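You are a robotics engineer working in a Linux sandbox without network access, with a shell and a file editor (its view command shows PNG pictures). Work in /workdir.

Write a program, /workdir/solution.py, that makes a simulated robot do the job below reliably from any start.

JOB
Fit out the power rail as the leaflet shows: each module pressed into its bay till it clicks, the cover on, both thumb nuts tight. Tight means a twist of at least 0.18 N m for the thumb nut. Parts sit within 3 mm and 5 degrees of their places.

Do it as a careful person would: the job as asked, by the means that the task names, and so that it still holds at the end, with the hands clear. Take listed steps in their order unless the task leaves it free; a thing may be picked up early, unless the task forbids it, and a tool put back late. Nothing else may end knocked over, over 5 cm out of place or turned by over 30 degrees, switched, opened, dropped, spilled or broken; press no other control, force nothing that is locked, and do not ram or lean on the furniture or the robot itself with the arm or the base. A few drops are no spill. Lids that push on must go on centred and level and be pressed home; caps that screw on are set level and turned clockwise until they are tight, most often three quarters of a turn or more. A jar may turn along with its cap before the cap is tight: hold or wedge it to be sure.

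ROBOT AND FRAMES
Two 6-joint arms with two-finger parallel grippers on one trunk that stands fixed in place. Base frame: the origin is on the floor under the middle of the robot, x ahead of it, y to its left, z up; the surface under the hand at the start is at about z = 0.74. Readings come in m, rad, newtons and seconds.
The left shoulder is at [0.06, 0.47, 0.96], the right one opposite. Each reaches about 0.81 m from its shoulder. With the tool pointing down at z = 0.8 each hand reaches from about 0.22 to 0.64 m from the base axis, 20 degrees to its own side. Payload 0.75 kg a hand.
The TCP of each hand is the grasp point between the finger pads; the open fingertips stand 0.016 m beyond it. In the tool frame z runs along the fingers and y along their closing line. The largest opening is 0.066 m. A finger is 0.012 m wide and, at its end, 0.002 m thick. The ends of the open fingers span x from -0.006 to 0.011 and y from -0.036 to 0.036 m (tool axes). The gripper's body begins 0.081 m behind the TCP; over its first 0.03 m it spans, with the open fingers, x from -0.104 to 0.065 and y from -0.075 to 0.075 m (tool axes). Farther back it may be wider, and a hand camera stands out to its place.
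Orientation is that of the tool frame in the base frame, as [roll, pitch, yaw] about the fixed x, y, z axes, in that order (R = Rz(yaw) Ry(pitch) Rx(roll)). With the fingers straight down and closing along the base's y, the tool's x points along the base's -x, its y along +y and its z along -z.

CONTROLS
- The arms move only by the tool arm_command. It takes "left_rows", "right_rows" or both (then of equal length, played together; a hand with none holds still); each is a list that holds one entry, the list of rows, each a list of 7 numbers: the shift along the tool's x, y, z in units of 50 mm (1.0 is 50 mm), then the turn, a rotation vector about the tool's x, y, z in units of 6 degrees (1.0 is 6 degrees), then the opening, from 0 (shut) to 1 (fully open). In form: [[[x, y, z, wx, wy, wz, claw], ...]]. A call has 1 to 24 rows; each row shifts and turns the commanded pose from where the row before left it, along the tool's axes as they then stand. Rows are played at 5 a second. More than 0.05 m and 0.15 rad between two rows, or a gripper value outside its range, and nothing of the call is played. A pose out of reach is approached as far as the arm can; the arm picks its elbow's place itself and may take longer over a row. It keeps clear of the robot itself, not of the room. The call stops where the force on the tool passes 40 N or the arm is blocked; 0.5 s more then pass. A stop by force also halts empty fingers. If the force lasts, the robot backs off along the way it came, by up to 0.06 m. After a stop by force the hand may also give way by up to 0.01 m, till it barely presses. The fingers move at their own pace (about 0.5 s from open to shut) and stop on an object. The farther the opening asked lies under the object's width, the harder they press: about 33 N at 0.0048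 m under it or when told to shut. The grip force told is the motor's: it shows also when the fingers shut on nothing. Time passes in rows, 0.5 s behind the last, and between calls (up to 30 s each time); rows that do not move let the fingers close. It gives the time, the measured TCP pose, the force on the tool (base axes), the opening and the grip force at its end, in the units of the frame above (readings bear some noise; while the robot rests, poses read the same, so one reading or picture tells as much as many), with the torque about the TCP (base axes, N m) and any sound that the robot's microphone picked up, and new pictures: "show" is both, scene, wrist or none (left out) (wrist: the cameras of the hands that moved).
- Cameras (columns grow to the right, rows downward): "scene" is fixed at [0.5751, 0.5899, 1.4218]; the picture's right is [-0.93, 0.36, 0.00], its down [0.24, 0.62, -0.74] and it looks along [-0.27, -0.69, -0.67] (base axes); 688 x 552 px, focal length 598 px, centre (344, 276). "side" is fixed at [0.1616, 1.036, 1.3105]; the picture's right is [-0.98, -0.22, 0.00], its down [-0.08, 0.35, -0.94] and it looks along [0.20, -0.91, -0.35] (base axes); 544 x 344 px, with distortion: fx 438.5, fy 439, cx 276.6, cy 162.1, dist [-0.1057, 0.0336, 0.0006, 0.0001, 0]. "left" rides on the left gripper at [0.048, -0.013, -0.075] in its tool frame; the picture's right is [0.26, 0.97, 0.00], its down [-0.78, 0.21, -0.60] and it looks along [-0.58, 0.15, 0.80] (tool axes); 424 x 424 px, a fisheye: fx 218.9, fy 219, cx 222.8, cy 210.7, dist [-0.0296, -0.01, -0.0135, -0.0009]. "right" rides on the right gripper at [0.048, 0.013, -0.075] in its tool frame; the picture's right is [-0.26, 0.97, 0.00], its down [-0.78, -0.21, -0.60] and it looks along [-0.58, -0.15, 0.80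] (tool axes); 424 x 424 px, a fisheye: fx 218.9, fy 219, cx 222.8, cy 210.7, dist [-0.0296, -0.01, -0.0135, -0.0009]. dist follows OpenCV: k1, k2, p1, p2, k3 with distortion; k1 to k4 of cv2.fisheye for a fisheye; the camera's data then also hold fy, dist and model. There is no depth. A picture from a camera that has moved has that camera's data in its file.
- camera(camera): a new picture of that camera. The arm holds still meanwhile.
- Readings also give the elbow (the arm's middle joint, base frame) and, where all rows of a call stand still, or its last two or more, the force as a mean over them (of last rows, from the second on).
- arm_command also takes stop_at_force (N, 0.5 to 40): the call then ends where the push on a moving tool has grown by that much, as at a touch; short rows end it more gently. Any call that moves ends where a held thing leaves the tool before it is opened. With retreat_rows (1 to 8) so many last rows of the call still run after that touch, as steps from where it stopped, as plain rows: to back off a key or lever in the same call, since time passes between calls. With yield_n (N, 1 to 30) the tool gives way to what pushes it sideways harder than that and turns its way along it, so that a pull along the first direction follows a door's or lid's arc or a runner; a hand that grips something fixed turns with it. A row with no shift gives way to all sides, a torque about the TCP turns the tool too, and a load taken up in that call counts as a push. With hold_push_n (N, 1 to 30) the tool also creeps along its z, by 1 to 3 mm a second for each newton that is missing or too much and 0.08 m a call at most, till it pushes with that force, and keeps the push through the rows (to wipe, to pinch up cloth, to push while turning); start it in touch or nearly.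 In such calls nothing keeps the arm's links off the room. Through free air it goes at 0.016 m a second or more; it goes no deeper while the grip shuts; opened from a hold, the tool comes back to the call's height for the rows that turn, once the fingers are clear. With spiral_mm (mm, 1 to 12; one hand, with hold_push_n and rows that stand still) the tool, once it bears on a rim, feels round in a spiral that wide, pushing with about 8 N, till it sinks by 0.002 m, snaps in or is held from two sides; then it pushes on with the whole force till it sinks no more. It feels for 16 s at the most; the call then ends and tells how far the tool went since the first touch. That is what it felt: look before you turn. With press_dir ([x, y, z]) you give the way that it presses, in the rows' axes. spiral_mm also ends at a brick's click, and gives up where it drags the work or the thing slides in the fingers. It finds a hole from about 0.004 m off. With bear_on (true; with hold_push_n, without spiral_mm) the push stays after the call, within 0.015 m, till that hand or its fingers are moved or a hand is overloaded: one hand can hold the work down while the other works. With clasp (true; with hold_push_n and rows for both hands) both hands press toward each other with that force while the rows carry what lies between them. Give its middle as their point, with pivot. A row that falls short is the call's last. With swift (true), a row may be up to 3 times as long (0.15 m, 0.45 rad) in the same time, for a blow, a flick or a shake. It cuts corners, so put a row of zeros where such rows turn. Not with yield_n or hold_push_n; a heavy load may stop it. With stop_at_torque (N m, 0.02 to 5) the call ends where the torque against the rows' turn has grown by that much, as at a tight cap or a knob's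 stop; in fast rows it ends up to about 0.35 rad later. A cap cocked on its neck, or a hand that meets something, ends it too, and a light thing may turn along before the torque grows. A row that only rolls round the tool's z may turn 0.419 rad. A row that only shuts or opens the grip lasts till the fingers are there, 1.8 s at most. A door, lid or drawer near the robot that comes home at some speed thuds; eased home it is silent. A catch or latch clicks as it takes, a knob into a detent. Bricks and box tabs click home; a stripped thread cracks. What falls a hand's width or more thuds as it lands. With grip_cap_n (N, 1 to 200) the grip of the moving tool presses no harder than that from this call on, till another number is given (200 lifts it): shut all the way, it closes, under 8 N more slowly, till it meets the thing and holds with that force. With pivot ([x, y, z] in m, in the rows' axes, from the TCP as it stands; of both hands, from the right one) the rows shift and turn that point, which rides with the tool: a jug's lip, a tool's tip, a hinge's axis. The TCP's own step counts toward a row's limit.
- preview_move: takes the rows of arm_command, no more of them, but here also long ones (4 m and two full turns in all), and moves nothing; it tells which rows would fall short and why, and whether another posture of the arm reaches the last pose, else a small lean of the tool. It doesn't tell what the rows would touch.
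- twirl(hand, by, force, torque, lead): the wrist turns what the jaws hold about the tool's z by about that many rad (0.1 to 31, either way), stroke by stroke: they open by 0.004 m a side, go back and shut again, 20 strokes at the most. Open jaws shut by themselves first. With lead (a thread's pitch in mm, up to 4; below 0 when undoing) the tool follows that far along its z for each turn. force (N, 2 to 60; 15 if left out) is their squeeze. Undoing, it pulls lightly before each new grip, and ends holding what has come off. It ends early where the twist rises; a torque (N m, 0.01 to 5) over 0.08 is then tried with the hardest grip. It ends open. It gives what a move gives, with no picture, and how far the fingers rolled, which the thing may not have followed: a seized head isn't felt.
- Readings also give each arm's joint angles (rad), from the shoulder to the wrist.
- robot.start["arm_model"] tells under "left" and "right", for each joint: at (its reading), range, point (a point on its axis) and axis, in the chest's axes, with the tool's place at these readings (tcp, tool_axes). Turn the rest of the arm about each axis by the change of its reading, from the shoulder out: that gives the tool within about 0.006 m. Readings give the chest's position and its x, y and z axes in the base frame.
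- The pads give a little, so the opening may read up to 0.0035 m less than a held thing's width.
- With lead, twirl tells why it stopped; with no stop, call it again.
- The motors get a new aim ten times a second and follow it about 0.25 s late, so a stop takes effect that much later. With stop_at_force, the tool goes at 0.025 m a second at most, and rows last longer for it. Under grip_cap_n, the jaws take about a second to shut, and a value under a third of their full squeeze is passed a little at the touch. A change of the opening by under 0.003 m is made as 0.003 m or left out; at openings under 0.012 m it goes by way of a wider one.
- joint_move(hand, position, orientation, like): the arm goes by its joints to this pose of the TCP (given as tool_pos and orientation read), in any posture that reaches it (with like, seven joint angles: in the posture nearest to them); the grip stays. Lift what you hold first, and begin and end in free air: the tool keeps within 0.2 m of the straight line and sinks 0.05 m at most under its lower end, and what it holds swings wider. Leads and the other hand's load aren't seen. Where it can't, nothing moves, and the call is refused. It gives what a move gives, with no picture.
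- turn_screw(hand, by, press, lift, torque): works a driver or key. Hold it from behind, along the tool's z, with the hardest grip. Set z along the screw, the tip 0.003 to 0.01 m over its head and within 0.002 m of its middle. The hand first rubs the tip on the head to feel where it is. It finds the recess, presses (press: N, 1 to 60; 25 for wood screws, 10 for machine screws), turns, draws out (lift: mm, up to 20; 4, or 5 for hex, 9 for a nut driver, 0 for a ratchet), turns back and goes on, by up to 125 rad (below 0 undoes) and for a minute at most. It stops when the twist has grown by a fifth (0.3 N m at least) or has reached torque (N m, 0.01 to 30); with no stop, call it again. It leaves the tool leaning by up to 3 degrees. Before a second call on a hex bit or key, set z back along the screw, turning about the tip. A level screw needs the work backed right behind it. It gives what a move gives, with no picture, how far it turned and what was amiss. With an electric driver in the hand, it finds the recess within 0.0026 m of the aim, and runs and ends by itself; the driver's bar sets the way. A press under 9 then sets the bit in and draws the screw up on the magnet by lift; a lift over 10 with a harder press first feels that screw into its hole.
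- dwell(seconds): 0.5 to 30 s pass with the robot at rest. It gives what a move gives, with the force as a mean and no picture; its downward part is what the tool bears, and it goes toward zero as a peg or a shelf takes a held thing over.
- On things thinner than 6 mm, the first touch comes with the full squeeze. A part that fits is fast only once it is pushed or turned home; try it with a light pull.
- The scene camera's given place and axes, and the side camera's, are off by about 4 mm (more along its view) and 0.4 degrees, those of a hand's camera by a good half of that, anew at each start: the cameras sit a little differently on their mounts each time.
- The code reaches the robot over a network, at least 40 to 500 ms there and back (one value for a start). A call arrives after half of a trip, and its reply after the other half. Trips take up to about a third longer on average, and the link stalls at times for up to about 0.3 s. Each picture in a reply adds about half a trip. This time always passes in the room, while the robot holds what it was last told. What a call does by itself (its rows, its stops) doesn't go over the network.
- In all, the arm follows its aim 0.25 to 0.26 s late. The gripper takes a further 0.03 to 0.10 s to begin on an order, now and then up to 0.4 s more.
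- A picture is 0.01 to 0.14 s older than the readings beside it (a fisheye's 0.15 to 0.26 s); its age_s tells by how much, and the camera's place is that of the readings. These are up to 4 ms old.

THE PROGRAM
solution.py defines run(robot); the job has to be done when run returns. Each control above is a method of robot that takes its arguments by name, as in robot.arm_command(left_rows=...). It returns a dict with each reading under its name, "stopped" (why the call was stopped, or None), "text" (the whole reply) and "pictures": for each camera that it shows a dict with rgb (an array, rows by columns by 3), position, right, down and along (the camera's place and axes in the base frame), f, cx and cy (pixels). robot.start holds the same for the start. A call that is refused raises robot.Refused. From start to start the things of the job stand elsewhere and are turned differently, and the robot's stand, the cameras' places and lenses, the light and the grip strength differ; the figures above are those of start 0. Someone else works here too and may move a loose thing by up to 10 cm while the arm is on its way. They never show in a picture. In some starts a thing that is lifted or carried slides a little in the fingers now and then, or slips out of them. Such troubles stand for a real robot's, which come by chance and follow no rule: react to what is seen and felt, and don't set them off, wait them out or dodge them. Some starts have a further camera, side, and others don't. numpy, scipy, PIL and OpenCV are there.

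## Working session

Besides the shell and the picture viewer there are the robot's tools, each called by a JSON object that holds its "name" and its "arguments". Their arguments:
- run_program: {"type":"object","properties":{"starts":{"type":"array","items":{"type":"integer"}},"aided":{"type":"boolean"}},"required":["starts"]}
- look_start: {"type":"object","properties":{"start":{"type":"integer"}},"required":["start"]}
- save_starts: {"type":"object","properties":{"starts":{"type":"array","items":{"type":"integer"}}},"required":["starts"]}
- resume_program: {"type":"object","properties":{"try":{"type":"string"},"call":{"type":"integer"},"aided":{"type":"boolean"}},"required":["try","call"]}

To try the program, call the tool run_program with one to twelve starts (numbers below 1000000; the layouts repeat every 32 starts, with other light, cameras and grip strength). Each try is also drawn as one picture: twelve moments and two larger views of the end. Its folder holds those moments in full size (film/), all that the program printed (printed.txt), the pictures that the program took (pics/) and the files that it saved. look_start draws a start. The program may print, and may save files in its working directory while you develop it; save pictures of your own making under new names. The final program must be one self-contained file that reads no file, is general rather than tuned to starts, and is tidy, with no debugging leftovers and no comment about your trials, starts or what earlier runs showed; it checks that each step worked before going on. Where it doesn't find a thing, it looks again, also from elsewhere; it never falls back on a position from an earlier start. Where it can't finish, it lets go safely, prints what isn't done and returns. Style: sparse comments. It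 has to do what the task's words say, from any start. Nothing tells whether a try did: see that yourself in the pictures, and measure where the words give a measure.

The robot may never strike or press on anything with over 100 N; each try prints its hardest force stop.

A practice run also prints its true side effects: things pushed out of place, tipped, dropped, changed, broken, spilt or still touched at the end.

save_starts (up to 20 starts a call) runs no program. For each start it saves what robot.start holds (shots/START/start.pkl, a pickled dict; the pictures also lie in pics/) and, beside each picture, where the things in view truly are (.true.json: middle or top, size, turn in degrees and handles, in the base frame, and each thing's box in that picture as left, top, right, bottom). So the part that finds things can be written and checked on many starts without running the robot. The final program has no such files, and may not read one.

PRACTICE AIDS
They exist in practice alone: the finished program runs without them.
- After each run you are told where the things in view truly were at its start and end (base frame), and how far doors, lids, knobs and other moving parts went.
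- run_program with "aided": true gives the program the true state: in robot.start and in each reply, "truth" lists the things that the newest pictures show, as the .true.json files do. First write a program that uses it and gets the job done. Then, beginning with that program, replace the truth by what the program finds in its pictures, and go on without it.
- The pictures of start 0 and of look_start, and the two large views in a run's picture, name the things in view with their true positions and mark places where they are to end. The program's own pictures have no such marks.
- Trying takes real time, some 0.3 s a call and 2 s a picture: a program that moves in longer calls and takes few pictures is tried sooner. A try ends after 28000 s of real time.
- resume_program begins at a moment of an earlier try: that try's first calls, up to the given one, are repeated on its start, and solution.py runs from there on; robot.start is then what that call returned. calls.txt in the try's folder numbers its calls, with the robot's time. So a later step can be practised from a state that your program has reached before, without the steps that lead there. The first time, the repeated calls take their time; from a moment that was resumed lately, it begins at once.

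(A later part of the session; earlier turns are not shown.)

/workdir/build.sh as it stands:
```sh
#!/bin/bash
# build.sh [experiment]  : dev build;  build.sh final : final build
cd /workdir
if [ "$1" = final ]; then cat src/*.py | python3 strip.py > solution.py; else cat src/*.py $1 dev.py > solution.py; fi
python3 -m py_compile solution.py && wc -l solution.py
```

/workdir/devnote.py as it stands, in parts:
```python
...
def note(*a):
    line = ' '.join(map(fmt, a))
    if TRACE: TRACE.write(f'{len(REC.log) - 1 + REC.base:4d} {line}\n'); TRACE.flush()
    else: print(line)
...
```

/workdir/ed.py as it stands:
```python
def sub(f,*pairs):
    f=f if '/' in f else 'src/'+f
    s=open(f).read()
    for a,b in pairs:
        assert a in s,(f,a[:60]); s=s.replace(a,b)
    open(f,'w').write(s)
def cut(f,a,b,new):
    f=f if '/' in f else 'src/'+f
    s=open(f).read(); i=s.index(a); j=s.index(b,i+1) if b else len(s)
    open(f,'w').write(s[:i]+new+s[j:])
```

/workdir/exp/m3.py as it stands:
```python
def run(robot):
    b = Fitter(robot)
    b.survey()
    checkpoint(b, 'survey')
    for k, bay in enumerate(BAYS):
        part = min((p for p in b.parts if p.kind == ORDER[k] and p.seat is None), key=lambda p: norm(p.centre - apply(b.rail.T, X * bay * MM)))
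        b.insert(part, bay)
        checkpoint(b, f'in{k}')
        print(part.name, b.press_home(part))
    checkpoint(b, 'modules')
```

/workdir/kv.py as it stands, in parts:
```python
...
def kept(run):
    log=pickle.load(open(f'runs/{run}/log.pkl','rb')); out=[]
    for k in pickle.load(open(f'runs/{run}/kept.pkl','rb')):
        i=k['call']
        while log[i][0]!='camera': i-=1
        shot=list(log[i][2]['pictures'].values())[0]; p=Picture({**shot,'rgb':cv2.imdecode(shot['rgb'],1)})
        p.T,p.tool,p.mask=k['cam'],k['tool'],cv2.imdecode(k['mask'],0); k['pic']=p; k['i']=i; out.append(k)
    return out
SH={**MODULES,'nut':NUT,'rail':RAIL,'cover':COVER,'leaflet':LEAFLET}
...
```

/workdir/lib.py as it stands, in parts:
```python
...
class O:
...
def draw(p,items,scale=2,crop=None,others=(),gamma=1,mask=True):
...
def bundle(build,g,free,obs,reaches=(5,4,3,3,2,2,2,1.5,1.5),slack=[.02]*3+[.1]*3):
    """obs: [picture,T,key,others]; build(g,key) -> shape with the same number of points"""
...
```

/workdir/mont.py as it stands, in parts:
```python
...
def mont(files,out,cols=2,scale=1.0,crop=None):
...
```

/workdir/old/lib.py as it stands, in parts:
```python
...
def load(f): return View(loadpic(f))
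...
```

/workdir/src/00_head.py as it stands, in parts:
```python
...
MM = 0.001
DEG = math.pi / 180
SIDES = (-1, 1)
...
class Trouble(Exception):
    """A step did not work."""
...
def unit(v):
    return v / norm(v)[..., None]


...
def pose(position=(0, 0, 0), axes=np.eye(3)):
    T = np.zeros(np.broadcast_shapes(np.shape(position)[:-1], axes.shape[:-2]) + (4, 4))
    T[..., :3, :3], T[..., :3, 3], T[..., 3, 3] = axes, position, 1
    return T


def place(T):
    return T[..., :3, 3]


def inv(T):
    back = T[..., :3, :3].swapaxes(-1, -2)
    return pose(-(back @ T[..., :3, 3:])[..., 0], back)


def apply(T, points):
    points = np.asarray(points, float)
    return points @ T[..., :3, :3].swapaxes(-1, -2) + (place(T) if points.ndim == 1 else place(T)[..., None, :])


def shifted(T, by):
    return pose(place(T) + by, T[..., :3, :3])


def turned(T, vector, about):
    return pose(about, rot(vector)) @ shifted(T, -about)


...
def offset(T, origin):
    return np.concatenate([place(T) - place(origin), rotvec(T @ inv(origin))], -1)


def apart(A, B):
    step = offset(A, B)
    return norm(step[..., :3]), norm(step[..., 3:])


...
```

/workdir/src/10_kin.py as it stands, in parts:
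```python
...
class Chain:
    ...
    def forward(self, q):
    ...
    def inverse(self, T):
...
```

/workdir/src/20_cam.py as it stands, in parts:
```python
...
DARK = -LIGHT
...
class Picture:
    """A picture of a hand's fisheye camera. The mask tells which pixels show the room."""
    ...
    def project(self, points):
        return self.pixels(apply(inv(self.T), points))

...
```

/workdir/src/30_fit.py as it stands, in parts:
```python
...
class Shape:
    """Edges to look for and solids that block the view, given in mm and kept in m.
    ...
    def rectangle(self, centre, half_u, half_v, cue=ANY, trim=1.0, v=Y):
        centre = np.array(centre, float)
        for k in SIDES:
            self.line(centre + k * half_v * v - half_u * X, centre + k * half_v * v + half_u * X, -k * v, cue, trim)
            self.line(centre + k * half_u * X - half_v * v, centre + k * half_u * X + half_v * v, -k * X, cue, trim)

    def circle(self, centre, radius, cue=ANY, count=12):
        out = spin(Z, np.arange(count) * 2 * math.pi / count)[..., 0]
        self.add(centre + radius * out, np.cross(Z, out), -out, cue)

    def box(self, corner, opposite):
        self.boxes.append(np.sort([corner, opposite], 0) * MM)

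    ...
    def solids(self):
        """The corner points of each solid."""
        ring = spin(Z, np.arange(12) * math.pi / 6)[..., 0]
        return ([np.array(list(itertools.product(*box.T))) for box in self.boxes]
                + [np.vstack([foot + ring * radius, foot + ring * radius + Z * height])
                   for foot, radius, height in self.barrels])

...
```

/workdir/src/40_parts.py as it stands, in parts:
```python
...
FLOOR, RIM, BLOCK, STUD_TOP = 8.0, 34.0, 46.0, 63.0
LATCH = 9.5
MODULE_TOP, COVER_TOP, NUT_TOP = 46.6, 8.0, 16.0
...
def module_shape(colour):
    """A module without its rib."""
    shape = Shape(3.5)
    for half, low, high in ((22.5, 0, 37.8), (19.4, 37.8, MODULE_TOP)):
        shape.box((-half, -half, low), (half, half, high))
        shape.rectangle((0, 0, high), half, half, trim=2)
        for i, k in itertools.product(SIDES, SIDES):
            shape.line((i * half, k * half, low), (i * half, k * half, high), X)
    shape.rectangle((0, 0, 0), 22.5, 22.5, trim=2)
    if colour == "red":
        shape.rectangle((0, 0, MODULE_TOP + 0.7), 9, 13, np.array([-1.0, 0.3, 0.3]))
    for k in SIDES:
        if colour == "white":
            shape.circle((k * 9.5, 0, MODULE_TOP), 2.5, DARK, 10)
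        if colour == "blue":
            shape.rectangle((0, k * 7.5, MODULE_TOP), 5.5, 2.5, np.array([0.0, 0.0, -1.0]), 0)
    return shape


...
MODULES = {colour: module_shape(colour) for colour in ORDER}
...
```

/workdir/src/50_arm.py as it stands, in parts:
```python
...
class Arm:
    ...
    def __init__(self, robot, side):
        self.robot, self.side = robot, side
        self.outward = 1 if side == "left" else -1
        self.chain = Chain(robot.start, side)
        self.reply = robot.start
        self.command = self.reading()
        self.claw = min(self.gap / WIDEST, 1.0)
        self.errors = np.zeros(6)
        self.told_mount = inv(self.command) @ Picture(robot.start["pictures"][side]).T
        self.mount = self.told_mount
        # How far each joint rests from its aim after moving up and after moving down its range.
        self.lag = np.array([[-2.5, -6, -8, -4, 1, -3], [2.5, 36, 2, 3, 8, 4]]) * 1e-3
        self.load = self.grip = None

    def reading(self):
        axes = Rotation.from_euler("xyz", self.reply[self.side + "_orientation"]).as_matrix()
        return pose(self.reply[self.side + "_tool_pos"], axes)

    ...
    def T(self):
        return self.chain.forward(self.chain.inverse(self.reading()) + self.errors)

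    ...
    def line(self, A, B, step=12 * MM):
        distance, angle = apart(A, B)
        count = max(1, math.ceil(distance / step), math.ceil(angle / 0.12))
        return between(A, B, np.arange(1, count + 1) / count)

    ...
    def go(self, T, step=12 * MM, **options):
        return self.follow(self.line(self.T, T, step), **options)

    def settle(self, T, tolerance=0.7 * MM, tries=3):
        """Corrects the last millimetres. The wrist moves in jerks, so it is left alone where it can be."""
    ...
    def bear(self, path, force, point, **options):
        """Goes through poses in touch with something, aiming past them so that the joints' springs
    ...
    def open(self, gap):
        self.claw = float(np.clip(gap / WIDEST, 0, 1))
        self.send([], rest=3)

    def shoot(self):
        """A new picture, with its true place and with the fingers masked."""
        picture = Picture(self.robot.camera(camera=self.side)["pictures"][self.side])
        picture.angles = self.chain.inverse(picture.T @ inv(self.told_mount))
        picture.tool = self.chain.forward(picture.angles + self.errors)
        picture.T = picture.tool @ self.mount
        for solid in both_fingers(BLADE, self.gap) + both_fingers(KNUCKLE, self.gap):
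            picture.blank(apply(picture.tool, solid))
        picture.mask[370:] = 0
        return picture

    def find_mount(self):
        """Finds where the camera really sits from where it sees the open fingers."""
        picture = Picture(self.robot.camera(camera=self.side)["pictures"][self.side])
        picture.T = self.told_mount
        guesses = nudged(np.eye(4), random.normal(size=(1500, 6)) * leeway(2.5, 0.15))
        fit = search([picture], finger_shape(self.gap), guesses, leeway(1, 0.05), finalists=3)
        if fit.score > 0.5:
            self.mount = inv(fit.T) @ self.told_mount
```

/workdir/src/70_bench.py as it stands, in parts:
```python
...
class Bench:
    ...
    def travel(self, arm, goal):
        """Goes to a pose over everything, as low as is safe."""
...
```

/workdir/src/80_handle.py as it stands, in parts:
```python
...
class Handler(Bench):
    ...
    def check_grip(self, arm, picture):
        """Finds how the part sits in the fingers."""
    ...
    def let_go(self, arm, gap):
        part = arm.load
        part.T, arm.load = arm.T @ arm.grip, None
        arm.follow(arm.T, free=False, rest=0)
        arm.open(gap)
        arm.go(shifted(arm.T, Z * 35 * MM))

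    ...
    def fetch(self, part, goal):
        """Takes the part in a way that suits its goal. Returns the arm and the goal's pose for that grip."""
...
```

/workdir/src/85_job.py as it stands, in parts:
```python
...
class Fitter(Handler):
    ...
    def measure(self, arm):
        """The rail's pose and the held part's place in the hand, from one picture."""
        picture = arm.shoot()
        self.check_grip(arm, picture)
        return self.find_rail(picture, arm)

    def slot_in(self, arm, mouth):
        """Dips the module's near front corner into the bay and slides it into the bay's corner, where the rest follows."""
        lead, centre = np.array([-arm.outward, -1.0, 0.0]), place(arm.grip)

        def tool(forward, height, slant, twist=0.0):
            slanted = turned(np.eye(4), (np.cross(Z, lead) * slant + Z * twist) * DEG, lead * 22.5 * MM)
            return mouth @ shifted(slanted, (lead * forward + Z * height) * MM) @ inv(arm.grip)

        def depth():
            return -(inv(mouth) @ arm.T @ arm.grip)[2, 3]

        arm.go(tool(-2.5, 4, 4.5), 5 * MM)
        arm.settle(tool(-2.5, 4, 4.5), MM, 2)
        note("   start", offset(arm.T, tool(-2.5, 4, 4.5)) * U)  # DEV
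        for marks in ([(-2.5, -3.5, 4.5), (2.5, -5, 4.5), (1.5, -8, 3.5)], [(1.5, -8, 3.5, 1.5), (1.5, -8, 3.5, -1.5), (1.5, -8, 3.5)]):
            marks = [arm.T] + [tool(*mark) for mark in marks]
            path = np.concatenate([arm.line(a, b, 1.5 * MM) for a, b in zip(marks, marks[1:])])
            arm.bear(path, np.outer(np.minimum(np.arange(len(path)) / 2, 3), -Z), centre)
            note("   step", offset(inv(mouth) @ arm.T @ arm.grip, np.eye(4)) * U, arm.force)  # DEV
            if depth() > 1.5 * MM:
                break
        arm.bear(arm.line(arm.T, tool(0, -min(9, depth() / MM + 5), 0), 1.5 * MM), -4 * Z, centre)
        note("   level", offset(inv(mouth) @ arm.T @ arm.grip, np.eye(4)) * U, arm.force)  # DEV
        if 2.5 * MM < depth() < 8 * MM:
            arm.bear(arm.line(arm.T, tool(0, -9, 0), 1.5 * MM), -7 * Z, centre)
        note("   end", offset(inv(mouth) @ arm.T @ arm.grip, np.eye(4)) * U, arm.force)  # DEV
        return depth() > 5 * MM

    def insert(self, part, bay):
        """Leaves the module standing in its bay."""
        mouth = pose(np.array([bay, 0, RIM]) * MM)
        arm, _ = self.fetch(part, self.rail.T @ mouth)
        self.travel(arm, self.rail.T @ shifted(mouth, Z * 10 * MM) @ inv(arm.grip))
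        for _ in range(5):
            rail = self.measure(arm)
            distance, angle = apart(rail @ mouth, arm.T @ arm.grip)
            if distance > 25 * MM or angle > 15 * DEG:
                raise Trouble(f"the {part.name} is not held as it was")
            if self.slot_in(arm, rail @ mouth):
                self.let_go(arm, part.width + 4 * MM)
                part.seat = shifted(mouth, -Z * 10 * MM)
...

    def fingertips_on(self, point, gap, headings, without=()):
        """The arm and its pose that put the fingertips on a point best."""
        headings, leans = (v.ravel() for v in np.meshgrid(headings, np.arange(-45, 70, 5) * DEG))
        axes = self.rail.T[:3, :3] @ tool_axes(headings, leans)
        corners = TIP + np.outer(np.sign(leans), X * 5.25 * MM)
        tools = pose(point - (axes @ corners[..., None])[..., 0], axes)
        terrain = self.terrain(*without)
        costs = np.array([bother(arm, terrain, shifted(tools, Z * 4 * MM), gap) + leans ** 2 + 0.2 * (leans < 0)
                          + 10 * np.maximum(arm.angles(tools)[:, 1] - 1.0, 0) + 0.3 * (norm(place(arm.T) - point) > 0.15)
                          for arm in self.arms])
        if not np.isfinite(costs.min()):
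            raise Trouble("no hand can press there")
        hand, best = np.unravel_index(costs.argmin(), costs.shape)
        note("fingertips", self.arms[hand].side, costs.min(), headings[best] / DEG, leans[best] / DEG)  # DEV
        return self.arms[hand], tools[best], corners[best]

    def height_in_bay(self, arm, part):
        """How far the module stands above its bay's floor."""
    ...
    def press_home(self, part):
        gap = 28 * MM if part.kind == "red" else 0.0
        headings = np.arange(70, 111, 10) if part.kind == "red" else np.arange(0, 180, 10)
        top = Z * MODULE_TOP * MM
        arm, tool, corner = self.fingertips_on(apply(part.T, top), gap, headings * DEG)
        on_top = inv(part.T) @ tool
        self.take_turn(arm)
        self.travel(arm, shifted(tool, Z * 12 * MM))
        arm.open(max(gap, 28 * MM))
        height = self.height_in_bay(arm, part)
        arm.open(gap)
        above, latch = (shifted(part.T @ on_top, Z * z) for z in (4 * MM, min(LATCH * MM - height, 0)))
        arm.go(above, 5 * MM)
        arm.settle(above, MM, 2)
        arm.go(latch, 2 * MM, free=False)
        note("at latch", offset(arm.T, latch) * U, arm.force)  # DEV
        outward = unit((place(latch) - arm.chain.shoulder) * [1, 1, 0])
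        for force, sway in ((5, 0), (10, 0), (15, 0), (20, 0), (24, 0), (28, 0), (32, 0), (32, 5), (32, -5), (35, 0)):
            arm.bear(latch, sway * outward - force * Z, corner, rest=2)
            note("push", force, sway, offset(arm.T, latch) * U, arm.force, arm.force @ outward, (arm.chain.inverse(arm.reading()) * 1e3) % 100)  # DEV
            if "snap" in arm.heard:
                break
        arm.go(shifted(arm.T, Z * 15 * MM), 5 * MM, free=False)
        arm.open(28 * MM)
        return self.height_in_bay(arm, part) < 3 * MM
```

View /workdir/v/a.png

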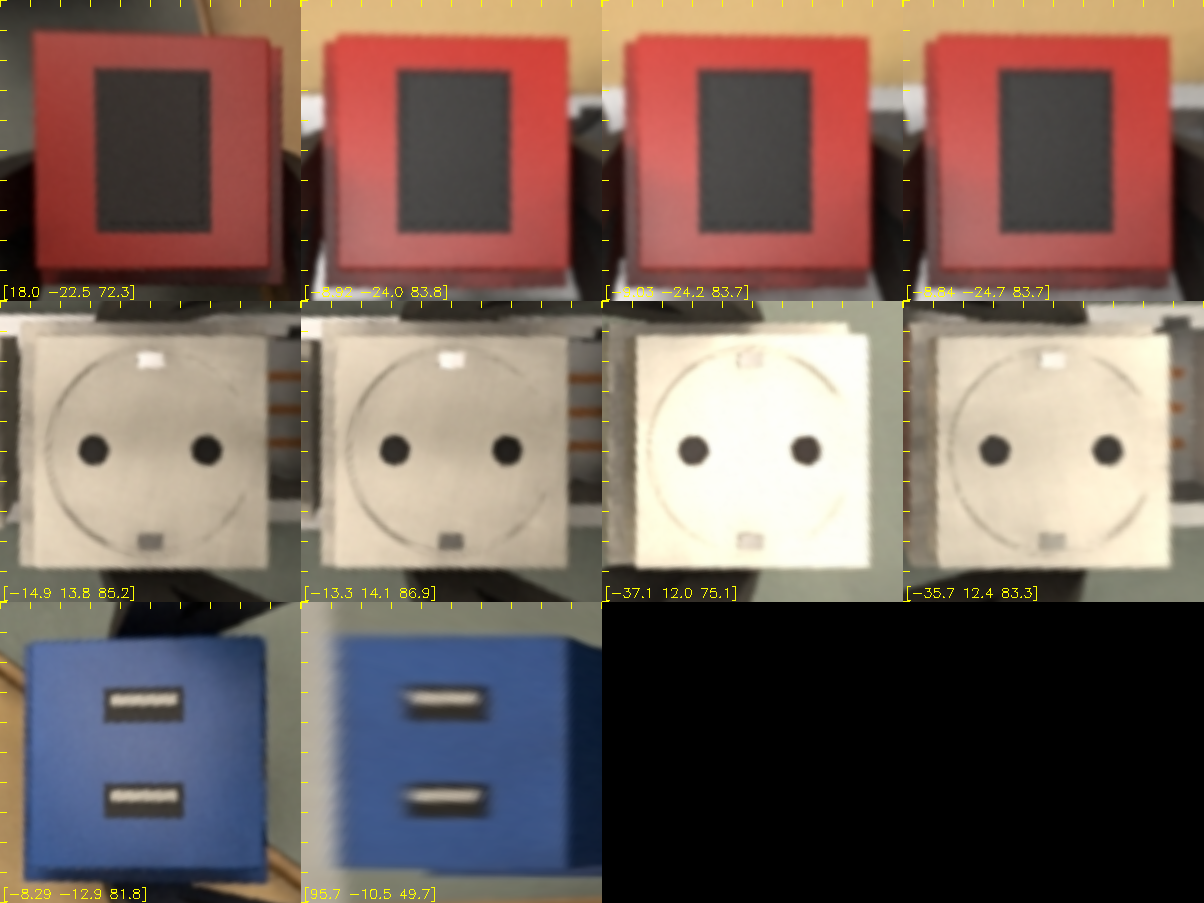

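```bash
cd /workdir; cat > t.py <<'E'
from ed import *
sub('40_parts.py',("shape.rectangle((0, 0, MODULE_TOP + 0.7), 9, 13, np.array([-1.0, 0.3, 0.3]))","shape.rectangle((0, 0, MODULE_TOP + 0.3), 9.5, 13.5, -X)"),
("shape.rectangle((0, k * 7.5, MODULE_TOP), 5.5, 2.5, np.array([0.0, 0.0, -1.0]), 0)","shape.rectangle((0, k * 8, MODULE_TOP), 6.5, 2.85, -Z, 0)"),
("(k * 9.5, 0, MODULE_TOP), 2.5","(k * 9.4, 0, MODULE_TOP), 2.55"))
sub('50_arm.py',("""        picture.angles = self.chain.inverse(picture.T @ inv(self.told_mount))
        picture.tool = self.chain.forward(picture.angles + self.errors)
""","""        picture.angles, picture.tool = self.chain.inverse(self.reading()), self.T
"""),
("""        self.told_mount = inv(self.command) @ Picture(robot.start["pictures"][side]).T
        self.mount = self.told_mount
""","""        self.mount = inv(self.command) @ Picture(robot.start["pictures"][side]).T
"""),("picture.T = self.told_mount","picture.T = self.mount"),("inv(fit.T) @ self.told_mount","inv(fit.T) @ self.mount"))
cut('85_job.py','    def slot_in(self','    def fingertips_on','''    def slot_in(self, arm, mouth):
        """Dips the module's near front corner into the bay and slides it into the bay's corner, where the rest follows."""
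        lead, centre = np.array([-arm.outward, -1.0, 0.0]), place(arm.grip)
        # About the closing line the module gives way in the fingers, which adds to the slant.
        axis = np.cross(Z, lead) * (4.0 - np.abs(arm.grip[1, :3]))

        def tool(forward, height, slant, twist=0.0):
            slanted = turned(np.eye(4), (axis * slant + Z * twist) * DEG, lead * 22.5 * MM)
            return mouth @ shifted(slanted, (lead * forward + Z * height) * MM) @ inv(arm.grip)

        def depth():
            return -(inv(mouth) @ arm.T @ arm.grip)[2, 3]

        arm.go(tool(-2.2, 3, 1), 5 * MM)
        arm.settle(tool(-2.2, 3, 1), MM, 2)
        note("   start", offset(arm.T, tool(-2.2, 3, 1)) * U)  # DEV
        for marks in ([(-2.2, -3, 1), (1.6, -4.5, 1), (1.0, -7, 0.8)], [(1.5, -7, 0.8, 1.5), (1.5, -7, 0.8, -1.5), (1.0, -7, 0.8)]):
            marks = [arm.T] + [tool(*mark) for mark in marks]
            path = np.concatenate([arm.line(a, b, 1.5 * MM) for a, b in zip(marks, marks[1:])])
            arm.bear(path, np.outer(np.minimum(np.arange(len(path)) / 3, 2.5), -Z), centre)
            note("   step", offset(inv(mouth) @ arm.T @ arm.grip, np.eye(4)) * U, arm.force)  # DEV
            if depth() > 2.5 * MM:
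                break
        arm.bear(arm.line(arm.T, tool(0, -min(9, depth() / MM + 5), 0), 1.5 * MM), -3 * Z, centre)
        note("   level", offset(inv(mouth) @ arm.T @ arm.grip, np.eye(4)) * U, arm.force)  # DEV
        if 2.5 * MM < depth() < 7 * MM:
            arm.bear(arm.line(arm.T, tool(0, -9, 0), 1.5 * MM), -6 * Z, centre)
        note("   end", offset(inv(mouth) @ arm.T @ arm.grip, np.eye(4)) * U, arm.force)  # DEV
        if depth() < 4 * MM:
            return False
        self.check_grip(arm, arm.shoot())
        corners = apply(inv(mouth) @ arm.T @ arm.grip, arm.load.shape.solids()[0][::2])
        note("   corners", corners[:, 2] * 1e3)  # DEV
        return corners[:, 2].max() < -3 * MM

    def insert(self, part, bay):
        """Leaves the module standing in its bay."""
        mouth = pose(np.array([bay, 0, RIM]) * MM)
        arm, _ = self.fetch(part, self.rail.T @ mouth)
        self.travel(arm, self.rail.T @ shifted(mouth, Z * 10 * MM) @ inv(arm.grip))
        for _ in range(5):
            rail = self.measure(arm)
            distance, angle = apart(rail @ mouth, arm.T @ arm.grip)
            if distance > 25 * MM or angle > 20 * DEG:
                raise Trouble(f"the {part.name} is not held as it was")
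            if self.slot_in(arm, rail @ mouth):
                self.let_go(arm, part.width + 4 * MM)
                part.seat = shifted(mouth, -Z * 10 * MM)
                part.T = self.rail.T @ part.seat
                return
            arm.go(shifted(arm.T, Z * (rail[2, 3] + (RIM + 8) * MM - (arm.T @ arm.grip)[2, 3])), 3 * MM, free=False)
            arm.go(rail @ shifted(mouth, Z * 8 * MM) @ inv(arm.grip), 3 * MM)
        raise Trouble(f"the {part.name} does not go into its bay")

''')
cut('85_job.py','        arm.open(max(gap, 28 * MM))',None,'''        height = self.height_in_bay(arm, part)
        arm.open(gap)
        above, latch = (shifted(part.T @ on_top, Z * z) for z in (4 * MM, min(LATCH * MM - height, 0)))
        arm.go(above, 5 * MM)
        arm.settle(above, MM, 2)
        arm.bear(arm.line(above, latch, 2 * MM), -3 * Z, corner)
        outward = unit((place(latch) - arm.chain.shoulder) * [1, 1, 0])
        force = 8.0
        for sway in (0, 0, 0, 0, 0, 0, 5, -5, 0):
            force += min(7, 34 - arm.force[2])
            finished = arm.bear(shifted(latch, Z * (arm.T[2, 3] - latch[2, 3])), sway * outward - force * Z, corner, rest=2)
            note("push", force, sway, offset(arm.T, latch) * U, arm.force, arm.force @ outward)  # DEV
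            if "snap" in arm.heard or not finished or arm.T[2, 3] < latch[2, 3] - 7.5 * MM:
                break
        arm.go(shifted(arm.T, Z * 18 * MM), 6 * MM, free=False)
        arm.open(28 * MM)
        return self.height_in_bay(arm, part) < 3 * MM
''')
E
python3 t.py; ./build.sh exp/m3.py
```

```text
1543 solution.py
```

{"name": "run_program", "arguments": {"starts": [0,4]}}

```text
start 0: the program ran to its end; ended at 229 s after 126 calls; force stops 0; side effects: rail mains is still touched; rail mains does not stay where it was left; picture: runs/013_start0/film.png
truly, at the start (base frame, m): rail cover middle [0.435, -0.085, 0.766], turned -90.0 degrees; red switch module middle [0.394, -0.376, 0.773], turned -47.0 degrees; white mains module middle [0.377, 0.174, 0.77], turned 146.0 degrees; white mains module middle [0.583, -0.375, 0.773], turned -79.0 degrees; blue charging module middle [0.418, 0.098, 0.773], turned 93.0 degrees; thumb nut middle [0.553, 0.219, 0.758], turned -28.0 degrees; thumb nut middle [0.488, -0.409, 0.753], turned -177.0 degrees; power rail board middle [0.493, -0.085, 0.751], turned -90.0 degrees; power rail middle [0.553, -0.085, 0.781], turned -90.0 degrees
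truly, at the end (base frame, m): rail cover middle [0.435, -0.085, 0.766], turned -90.0 degrees; red switch module middle [0.554, -0.008, 0.781], turned -90.0 degrees; white mains module middle [0.554, -0.059, 0.781], turned -90.0 degrees; white mains module middle [0.554, -0.113, 0.818], turned -89.0 degrees; blue charging module middle [0.418, 0.098, 0.773], turned 93.0 degrees; thumb nut middle [0.553, 0.219, 0.758], turned -28.0 degrees; thumb nut middle [0.488, -0.409, 0.753], turned -177.0 degrees; power rail middle [0.553, -0.085, 0.781], turned -90.0 degrees; power rail board middle [0.493, -0.085, 0.751], turned -90.0 degrees; power rail leaflet middle [0.722, -0.062, 0.873], turned -93.0 degrees; gauge cap middle [0.483, -0.492, 0.766], turned 90.0 degrees; filler cap middle [0.408, -0.492, 0.748], turned 90.0 degrees; teal t-shirt middle [0.499, 0.71, 0.742], its own corners (two of the hem, then the upper outer ends) [[0.239, 0.528, 0.742], [0.239, 0.892, 0.743], [0.626, 0.985, 0.743], [0.626, 0.436, 0.743]], the middle of its top edge [0.723, 0.71, 0.742], 100% lying open
red module True
white module True
Traceback (most recent call last):
  File "solution.py", line 1540, in run
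    try: _run(REC)
         ~~~~^^^^^
  File "solution.py", line 1491, in run
    b.insert(part, bay)
    ~~~~~~~~^^^^^^^^^^^
  File "solution.py", line 1416, in insert
    rail = self.measure(arm)
  File "solution.py", line 1372, in measure
    self.check_grip(arm, picture)
    ~~~~~~~~~~~~~~~^^^^^^^^^^^^^^
  File "solution.py", line 1319, in check_grip
    raise Trouble(f"the {part.name} is not in the hand")
<run_path>.Trouble: the white module is not in the hand

calls 126 pictures 32 real 275 in calls 246 cpu 29 clock 228.7

start 4: the program ran to its end; ended at 408 s after 214 calls; force stops 0; side effects: none; picture: runs/013_start4/film.png
truly, at the start (base frame, m): rail cover middle [0.485, 0.015, 0.766], turned -90.0 degrees; red switch module middle [0.633, -0.204, 0.773], turned -12.0 degrees; white mains module middle [0.502, 0.24, 0.773], turned 7.0 degrees; white mains module middle [0.421, -0.252, 0.769], turned 162.0 degrees; blue charging module middle [0.416, 0.294, 0.769], turned 127.0 degrees; thumb nut middle [0.586, 0.339, 0.748], turned 163.0 degrees; thumb nut middle [0.506, -0.317, 0.753], turned 6.0 degrees; power rail board middle [0.543, 0.015, 0.751], turned -90.0 degrees; power rail middle [0.603, 0.015, 0.781], turned -90.0 degrees; filler cap middle [0.458, -0.392, 0.748], turned 90.0 degrees; gauge cap middle [0.533, -0.392, 0.766], turned 90.0 degrees; purple cutting middle [0.444, -0.472, 0.794], turned 170.0 degrees
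truly, at the end (base frame, m): rail cover middle [0.485, 0.016, 0.766], turned -90.0 degrees; red switch module middle [0.601, 0.093, 0.782], turned -90.0 degrees; white mains module middle [0.601, 0.042, 0.782], turned -90.0 degrees; white mains module middle [0.602, -0.009, 0.782], turned -90.0 degrees; blue charging module middle [0.602, -0.06, 0.781], turned -90.0 degrees; thumb nut middle [0.586, 0.339, 0.748], turned 163.0 degrees; thumb nut middle [0.506, -0.317, 0.753], turned 6.0 degrees; power rail middle [0.6, 0.017, 0.781], turned -90.0 degrees; power rail board middle [0.543, 0.016, 0.751], turned -90.0 degrees; power rail leaflet middle [0.818, 0.097, 0.873], turned -92.0 degrees; gauge cap middle [0.533, -0.392, 0.766], turned 90.0 degrees; filler cap middle [0.458, -0.392, 0.748], turned 90.0 degrees; purple cutting middle [0.576, -0.472, 0.794], turned -110.0 degrees; green cutting middle [0.642, -0.472, 0.794], turned -30.0 degrees; green cutting middle [0.51, -0.472, 0.794], turned 90.0 degrees; cutting block middle [0.543, -0.472, 0.75], turned -90.0 degrees
red module True
white module True
white module True
blue module True
calls 214 pictures 44 real 481 in calls 449 cpu 33 clock 408.1
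```

```bash
cd /workdir; grep -v "rib \|candidate" runs/013_start0/trace.txt | cut -c1-170 | head -80;  grep -v "rib \|candidate\|sight" runs/013_start4/trace.txt | cut -c1-150 | grep "start\|step\|level\|corners\|snap\|CHECK\|plan\|in bay"; python3 kv.py 013_start0 112 200
```

```text
  26 CHECKPOINT survey
  29 sight red module 0.82 124 contrast 0.94 (402.4 -374.5 772.8 tilt 0.1 yaw 133.9) moved [1.60 0.31 -1.46]
  29 plan red module right 0.60 lean 50.00 closing [-1.00 0.00 0.00] rests 716
  32 sight red module 0.80 115 contrast 0.89 (403.1 -374.7 773.1 tilt 0.1 yaw -46.2) moved [0.67 -0.25 0.26]
  36 at grasp [0.25 0.96 0.16 0.42 0.18 -0.26] [3.50 0.40 -5.60]
  37 gap 43.90 [0.05 0.67 0.26 0.40 0.16 -0.30] [3.32 -0.19 -0.82]
  39 grip 0.64 0.64 85 [-0.56 -0.14 0.68 0.08 -0.34 -0.28] [-0.05 0.01 0.04 -0.02 -0.06 0.02] gap 43.90
  39 next 0.26 3.34
  42 grip 0.64 0.64 86 [-0.01 -0.08 0.09 0.10 0.11 0.06] [-0.00 -0.00 0.01 0.00 0.00 -0.00] gap 43.90
  42 rail 0.77 423 [0.46 -0.77 0.04 0.02 -0.10 0.13]
  43    start [0.26 0.61 0.72 -0.39 -0.03 0.11]
  44    step [-0.08 0.82 -5.23 2.55 3.38 0.47] [-4.30 -6.10 3.20]
  45    level [-0.08 0.87 -9.74 -0.12 -0.36 0.70] [-9.70 -10.8 6.40]
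  45    end [-0.08 0.87 -9.74 -0.12 -0.36 0.70] [-9.70 -10.8 6.40]
  46 grip 0.56 0.60 85 [0.58 0.08 -0.70 -0.07 -0.50 0.07] [-6.02 0.09 6.76 -0.05 -2.66 0.18] gap 43.90
  46    corners [-9.98 -9.68 -9.78 -9.48]
  49 CHECKPOINT in0
  49 fingertips right 0.49 110.00 40.00
  51 rail 0.81 315 [-0.09 0.26 0.25 -0.14 0.08 0.10]
  51 in bay 0.75 106 [0.04 0.00 15.8 0.52 -0.77 0.51]
  57 push 15.00 0 [1.76 -2.12 -1.12 -0.52 0.00 0.33] [1.01 0.23 14.3] 0.89
  58 push 22.00 0 [0.57 -3.07 -5.97 -0.48 -0.08 -0.06] [2.64 2.58 17.3] 3.69
  59   TEXT heard: snap
  59 push 29.00 0 [1.58 -2.40 -8.58 -0.62 -0.02 0.09] [-3.13 -5.72 21.6] -6.20
  62 rail 0.82 309 [-0.06 0.00 -0.36 -0.17 0.06 -0.06]
  62 in bay 0.78 98 [0.18 -0.42 0.87 0.20 -0.23 0.12]
  65 sight white module 0.69 119 contrast 0.66 (383.3 177.4 769.3 tilt 15.5 yaw 146.9) moved [1.36 0.36 -0.92]
  65 plan white module left 4.06 lean 0.00 closing [-0.00 -1.00 0.00] rests 760
  68 sight white module 0.77 124 contrast 0.61 (382.5 177.5 768.6 tilt 15.5 yaw 147.0) moved [-0.73 0.08 -0.76]
  71 at grasp [-0.10 -0.50 0.20 0.06 0.09 0.15] [3.80 -4.90 -2.90]
  72 gap 43.90 [0.09 -0.15 0.52 0.10 -0.06 0.05] [3.19 -3.59 -0.47]
  74 grip 0.68 0.68 95 [-0.47 -0.02 -0.28 0.07 -0.51 -0.03] [-0.02 0.00 -0.05 -0.01 -0.06 0.02] gap 43.90
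  74 next inf 4.00
  76 put down (356.6 57.1 762.4 tilt 0.3 yaw -164.6) [1.12 -0.95 -0.26 0.03 -0.37 0.05] [1.80 -2.50 8.90]
  79 plan white module right 0.20 lean 50.00 closing [-0.00 -1.00 0.00] rests 760
  83 sight white module 0.63 113 contrast 0.27 (358.0 55.3 762.0 tilt 0.2 yaw -164.3) moved [1.44 -1.83 -0.36]
  87 at grasp [0.34 1.20 0.12 -0.17 0.14 0.29] [1.80 3.10 -3.60]
  88 gap 43.90 [0.80 0.82 0.38 -0.19 -0.16 0.39] [1.99 6.10 -0.25]
  90 grip 0.49 0.59 84 [-1.42 -0.18 0.26 -0.04 0.51 0.24] [1.07 0.73 4.48 0.06 6.70 -0.12] gap 43.90
  90 next 0.02 3.20
  93 grip 0.54 0.55 85 [0.30 -0.09 -0.54 0.02 0.03 -0.03] [-1.19 -0.48 -3.69 -0.01 -7.64 -0.02] gap 43.90
  93 rail 0.81 94 [-0.29 1.03 1.17 -0.09 -0.05 -0.04]
  95    start [0.54 -0.09 -0.31 -0.32 0.03 -0.43]
  96    step [-2.49 -0.74 -3.07 3.10 2.95 -0.41] [0.70 3.80 4.70]
  97    level [-2.99 -1.11 -9.49 -0.12 -0.08 0.12] [-1.30 1.70 3.20]
  97    end [-2.99 -1.11 -9.49 -0.12 -0.08 0.12] [-1.30 1.70 3.20]
  98 grip 0.56 0.57 87 [1.26 -0.22 -1.24 -0.02 -0.03 -0.05] [1.60 -0.33 -2.57 -0.06 0.28 0.01] gap 43.90
  98    corners [-9.87 -9.94 -9.83 -9.90]
 101 CHECKPOINT in1
 101 fingertips right 0.23 130.00 25.00
 103 rail 0.82 321 [-0.57 -0.89 -0.83 -0.01 0.21 0.14]
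 103 in bay 0.53 104 [0.79 -0.29 17.8 0.38 3.18 -0.23]
 109 push 15.00 0 [-0.71 0.93 0.76 -0.10 0.19 0.06] [-1.50 0.18 13.5] -1.04
 110 push 22.00 0 [-0.54 0.78 -5.86 -0.26 0.21 0.14] [4.01 4.82 16.9] 6.16
 111   TEXT heard: snap
 111 push 29.00 0 [0.40 1.15 -9.11 -0.06 -0.15 0.13] [4.85 4.86 26.0] 6.84
 114 rail 0.85 284 [0.19 0.14 -0.14 -0.10 0.21 -0.02]
 114 in bay 0.72 92 [0.06 -0.18 0.64 0.33 -0.03 -0.11]
 116 sight white module 0.73 122 contrast 0.53 (590.5 -371.2 772.6 tilt 1.2 yaw 101.1) moved [0.68 0.00 -0.48]
 116 plan white module right 0.09 lean 30.00 closing [-0.00 -1.00 0.00] rests 792
 119 sight white module 0.71 122 contrast 0.56 (590.7 -370.8 772.7 tilt 0.2 yaw -79.1) moved [0.15 0.43 0.07]
 121 at grasp [0.11 0.72 -0.06 0.20 -0.13 -0.14] [1.50 0.80 1.30]
 122 gap 44.10 [0.17 1.02 -0.80 0.49 -0.08 -0.43] [-0.57 -0.46 4.62]
 124 grip 0.40 0.41 90 [-1.14 -0.13 1.08 -0.06 -0.59 0.13] [-0.15 0.03 0.11 0.02 -0.29 0.09] gap 44.10
 124 next 0.02 3.08
 126 grip 0.39 0.40 89 [0.19 -0.00 -0.35 -0.02 -0.20 0.02] [-0.41 -0.06 -0.34 -0.03 -0.69 0.07] gap 44.10
 126 Traceback (most recent call last):
  File "solution.py", line 1540, in run
    try: _run(REC)
         ~~~~^^^^^
  File "solution.py", line 1491, in run
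    b.insert(part, bay)
    ~~~~~~~~^^^^^^^^^^^
  File "solution.py", line 1416, in insert
    rail = self.measure(arm)
  File "solution.py", line 1372, in measure
    self.check_grip(arm, picture)
    ~~~~~~~~~~~~~~~^^^^^^^^^^^^^^
  File "solution.py", line 1319, in check_grip
    raise Trouble(f"the {part.name} is not in the hand")
  26 CHECKPOINT survey
  29 plan red module right 4.09 lean 40.00 closing [1.00 -0.00 0.00] rests 628
  45 plan red module left 0.12 lean 40.00 closing [1.00 -0.00 0.00] rests 628
  63    start [-0.30 -0.22 -0.97 -0.25 0.25 0.11]
  64    step [-1.18 -1.99 -5.96 2.19 -3.47 0.27] [-2.80 4.80 -0.20]
  65    level [-0.71 -1.60 -9.60 -0.31 0.18 0.07] [-7.80 8.90 4.10]
  66    corners [-8.91 -9.55 -9.03 -9.68]
  69 CHECKPOINT in0
  72 in bay 0.75 100 [-0.02 0.62 16.1 -0.19 0.36 -0.11]
  79   TEXT heard: snap
  82 in bay 0.77 101 [-0.01 0.47 -0.21 0.33 0.06 -0.20]
  84 plan white module left 2.66 lean 40.00 closing [1.00 -0.00 0.00] rests 816
 100    start [2.34 -4.40 8.46 -0.53 -0.82 -0.56]
 101    step [-1.36 -2.01 -5.41 2.66 -3.32 0.03] [-1.80 2.20 0.50]
 102    level [-1.34 -1.81 -8.28 0.08 0.37 -0.08] [-7.50 7.30 3.00]
 103    corners [-9.41 -8.16 -9.69 -8.44]
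 106 CHECKPOINT in1
 109 in bay 0.59 104 [0.46 -0.05 14.2 0.44 0.82 -0.21]
 118   TEXT heard: snap
 121 in bay 0.70 91 [-0.05 -0.38 0.79 0.45 -0.15 -0.10]
 124 plan white module right 2.10 lean 60.00 closing [-1.00 0.00 0.00] rests 848
 140    start [0.51 -0.21 0.61 0.47 -0.23 -0.43]
 141    step [0.48 -1.56 -7.64 2.26 3.42 0.11] [0.50 -5.30 1.20]
 142    level [0.64 -1.40 -8.68 -0.26 0.04 -0.39] [-15.5 -15.2 8.40]
 143    corners [-17.6 -15.7 -17.6 -15.7]
 146 CHECKPOINT in2
 148 in bay 0.60 105 [-0.08 -0.90 17.4 0.66 2.36 -0.27]
 155   TEXT heard: snap
 158 in bay 0.67 91 [-0.13 -0.46 1.21 0.64 0.22 -0.27]
 161 plan blue module left 5.06 lean 10.00 closing [1.00 -0.00 0.00] rests 864
 178 plan blue module right 1.20 lean 50.00 closing [1.00 -0.00 0.00] rests 864
 194    start [-0.53 1.00 -1.07 0.14 0.26 0.04]
 195    step [0.40 0.89 -6.16 2.49 3.23 -0.37] [-4.30 -7.70 2.90]
 196    level [0.31 1.21 -9.59 -0.12 -0.37 -0.25] [-8.20 -10.2 4.50]
 197    corners [-8.72 -10.1 -8.40 -9.80]
 200 CHECKPOINT in3
 203 in bay 0.72 102 [-0.09 0.01 17.1 -1.87 0.26 -0.06]
 211   TEXT heard: snap
 214 in bay 0.73 88 [0.08 -0.51 0.94 0.12 -0.30 -0.26]
 214 CHECKPOINT modules
```

View /workdir/v/a.png

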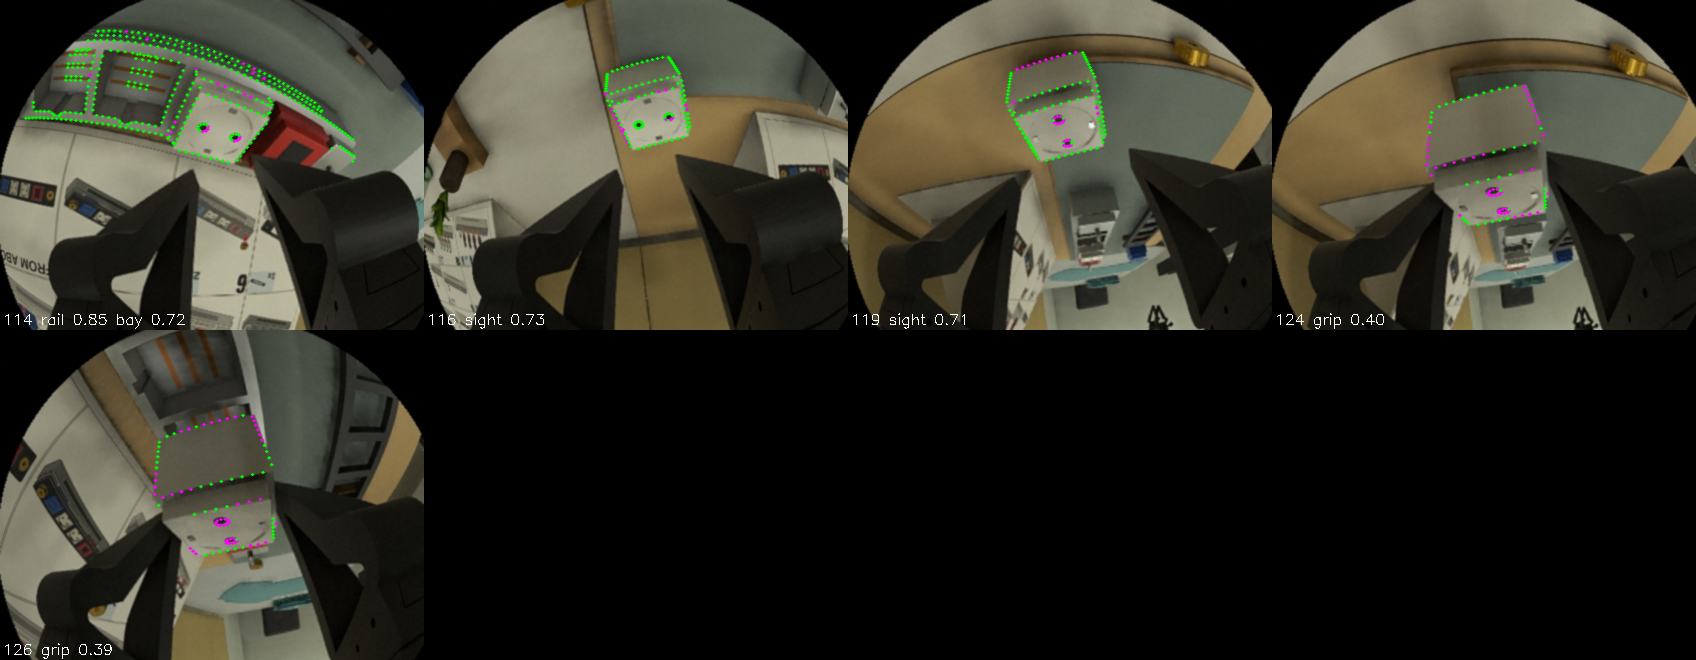

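```bash
cd /workdir; cat > an7.py <<'E'
from kv import *
def build(g,colour):
    shape = Shape(3.5)
    for half, low, high in ((g['h1'], 0, g['z1']), (g['h2'], g['z1'], g['z2'])):
        shape.box((-half, -half, low), (half, half, high))
        shape.rectangle((0, 0, high), half, half, trim=2)
        for i, k in itertools.product(SIDES, SIDES):
            shape.line((i * half, k * half, low), (i * half, k * half, high), X)
    shape.rectangle((0, 0, 0), g['h1'], g['h1'], trim=2)
    if colour == "red":
        shape.rectangle((0, 0, g['z2']+g['rz']), g['rx'], g['ry'], -X)
    for k in SIDES:
        if colour == "white":
            shape.circle((k * g['wx'], 0, g['z2']+g['wz']), g['wr'], DARK, 10)
        if colour == "blue":
            shape.rectangle((0, k * g['by'], g['z2']+g['bz']), g['bx'], g['bh'], -Z, 0)
    return shape
g=dict(h1=22.5,z1=37.8,h2=19.4,z2=46.6,rz=.3,rx=9.5,ry=13.5,wx=9.4,wz=0.3,wr=2.55,by=8,bz=0.3,bx=6.5,bh=2.85)
obs=[]
for run in ('011_start1','013_start0','013_start4'):
    for k in kept(run):
        if k['kind'] in MODULES and k['score']>.38:
            obs.append([k['pic'],k['T'],k['kind'],[O(SH[n],T) for n,T in k['others'] if n in SH]])
print(len(obs))
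g=bundle(build,g,[k for k in g if k!='h1'],obs,reaches=(4,3,3,2,2,2,1.5,1.5))
ims=[]
for o in [o for o in obs if o[2]=='white'][8:20]+[o for o in obs if o[2]=='red'][2:8:2]+[o for o in obs if o[2]=='blue'][2:8:2]:
    u,v=o[0].project(apply(o[1],Z*.028)); ims.append(draw(o[0],[(build(g,o[2]),o[1])],1.6,(u,v,85),o[3],mask=False))
mont(ims,'v/a.png',6)
E
python3 an7.py
```

```text
75
median miss 0.1524601621488159
z1=36.37(0.04), h2=19.40(0.01), z2=45.21(0.04), rz=0.56(0.03), rx=9.45(0.01), ry=13.50(0.03), wx=9.49(0.80), wz=-0.73(0.80), wr=2.35(0.80), by=8.03(0.02), bz=0.52(0.05), bx=6.70(0.04), bh=2.96(0.02)
```

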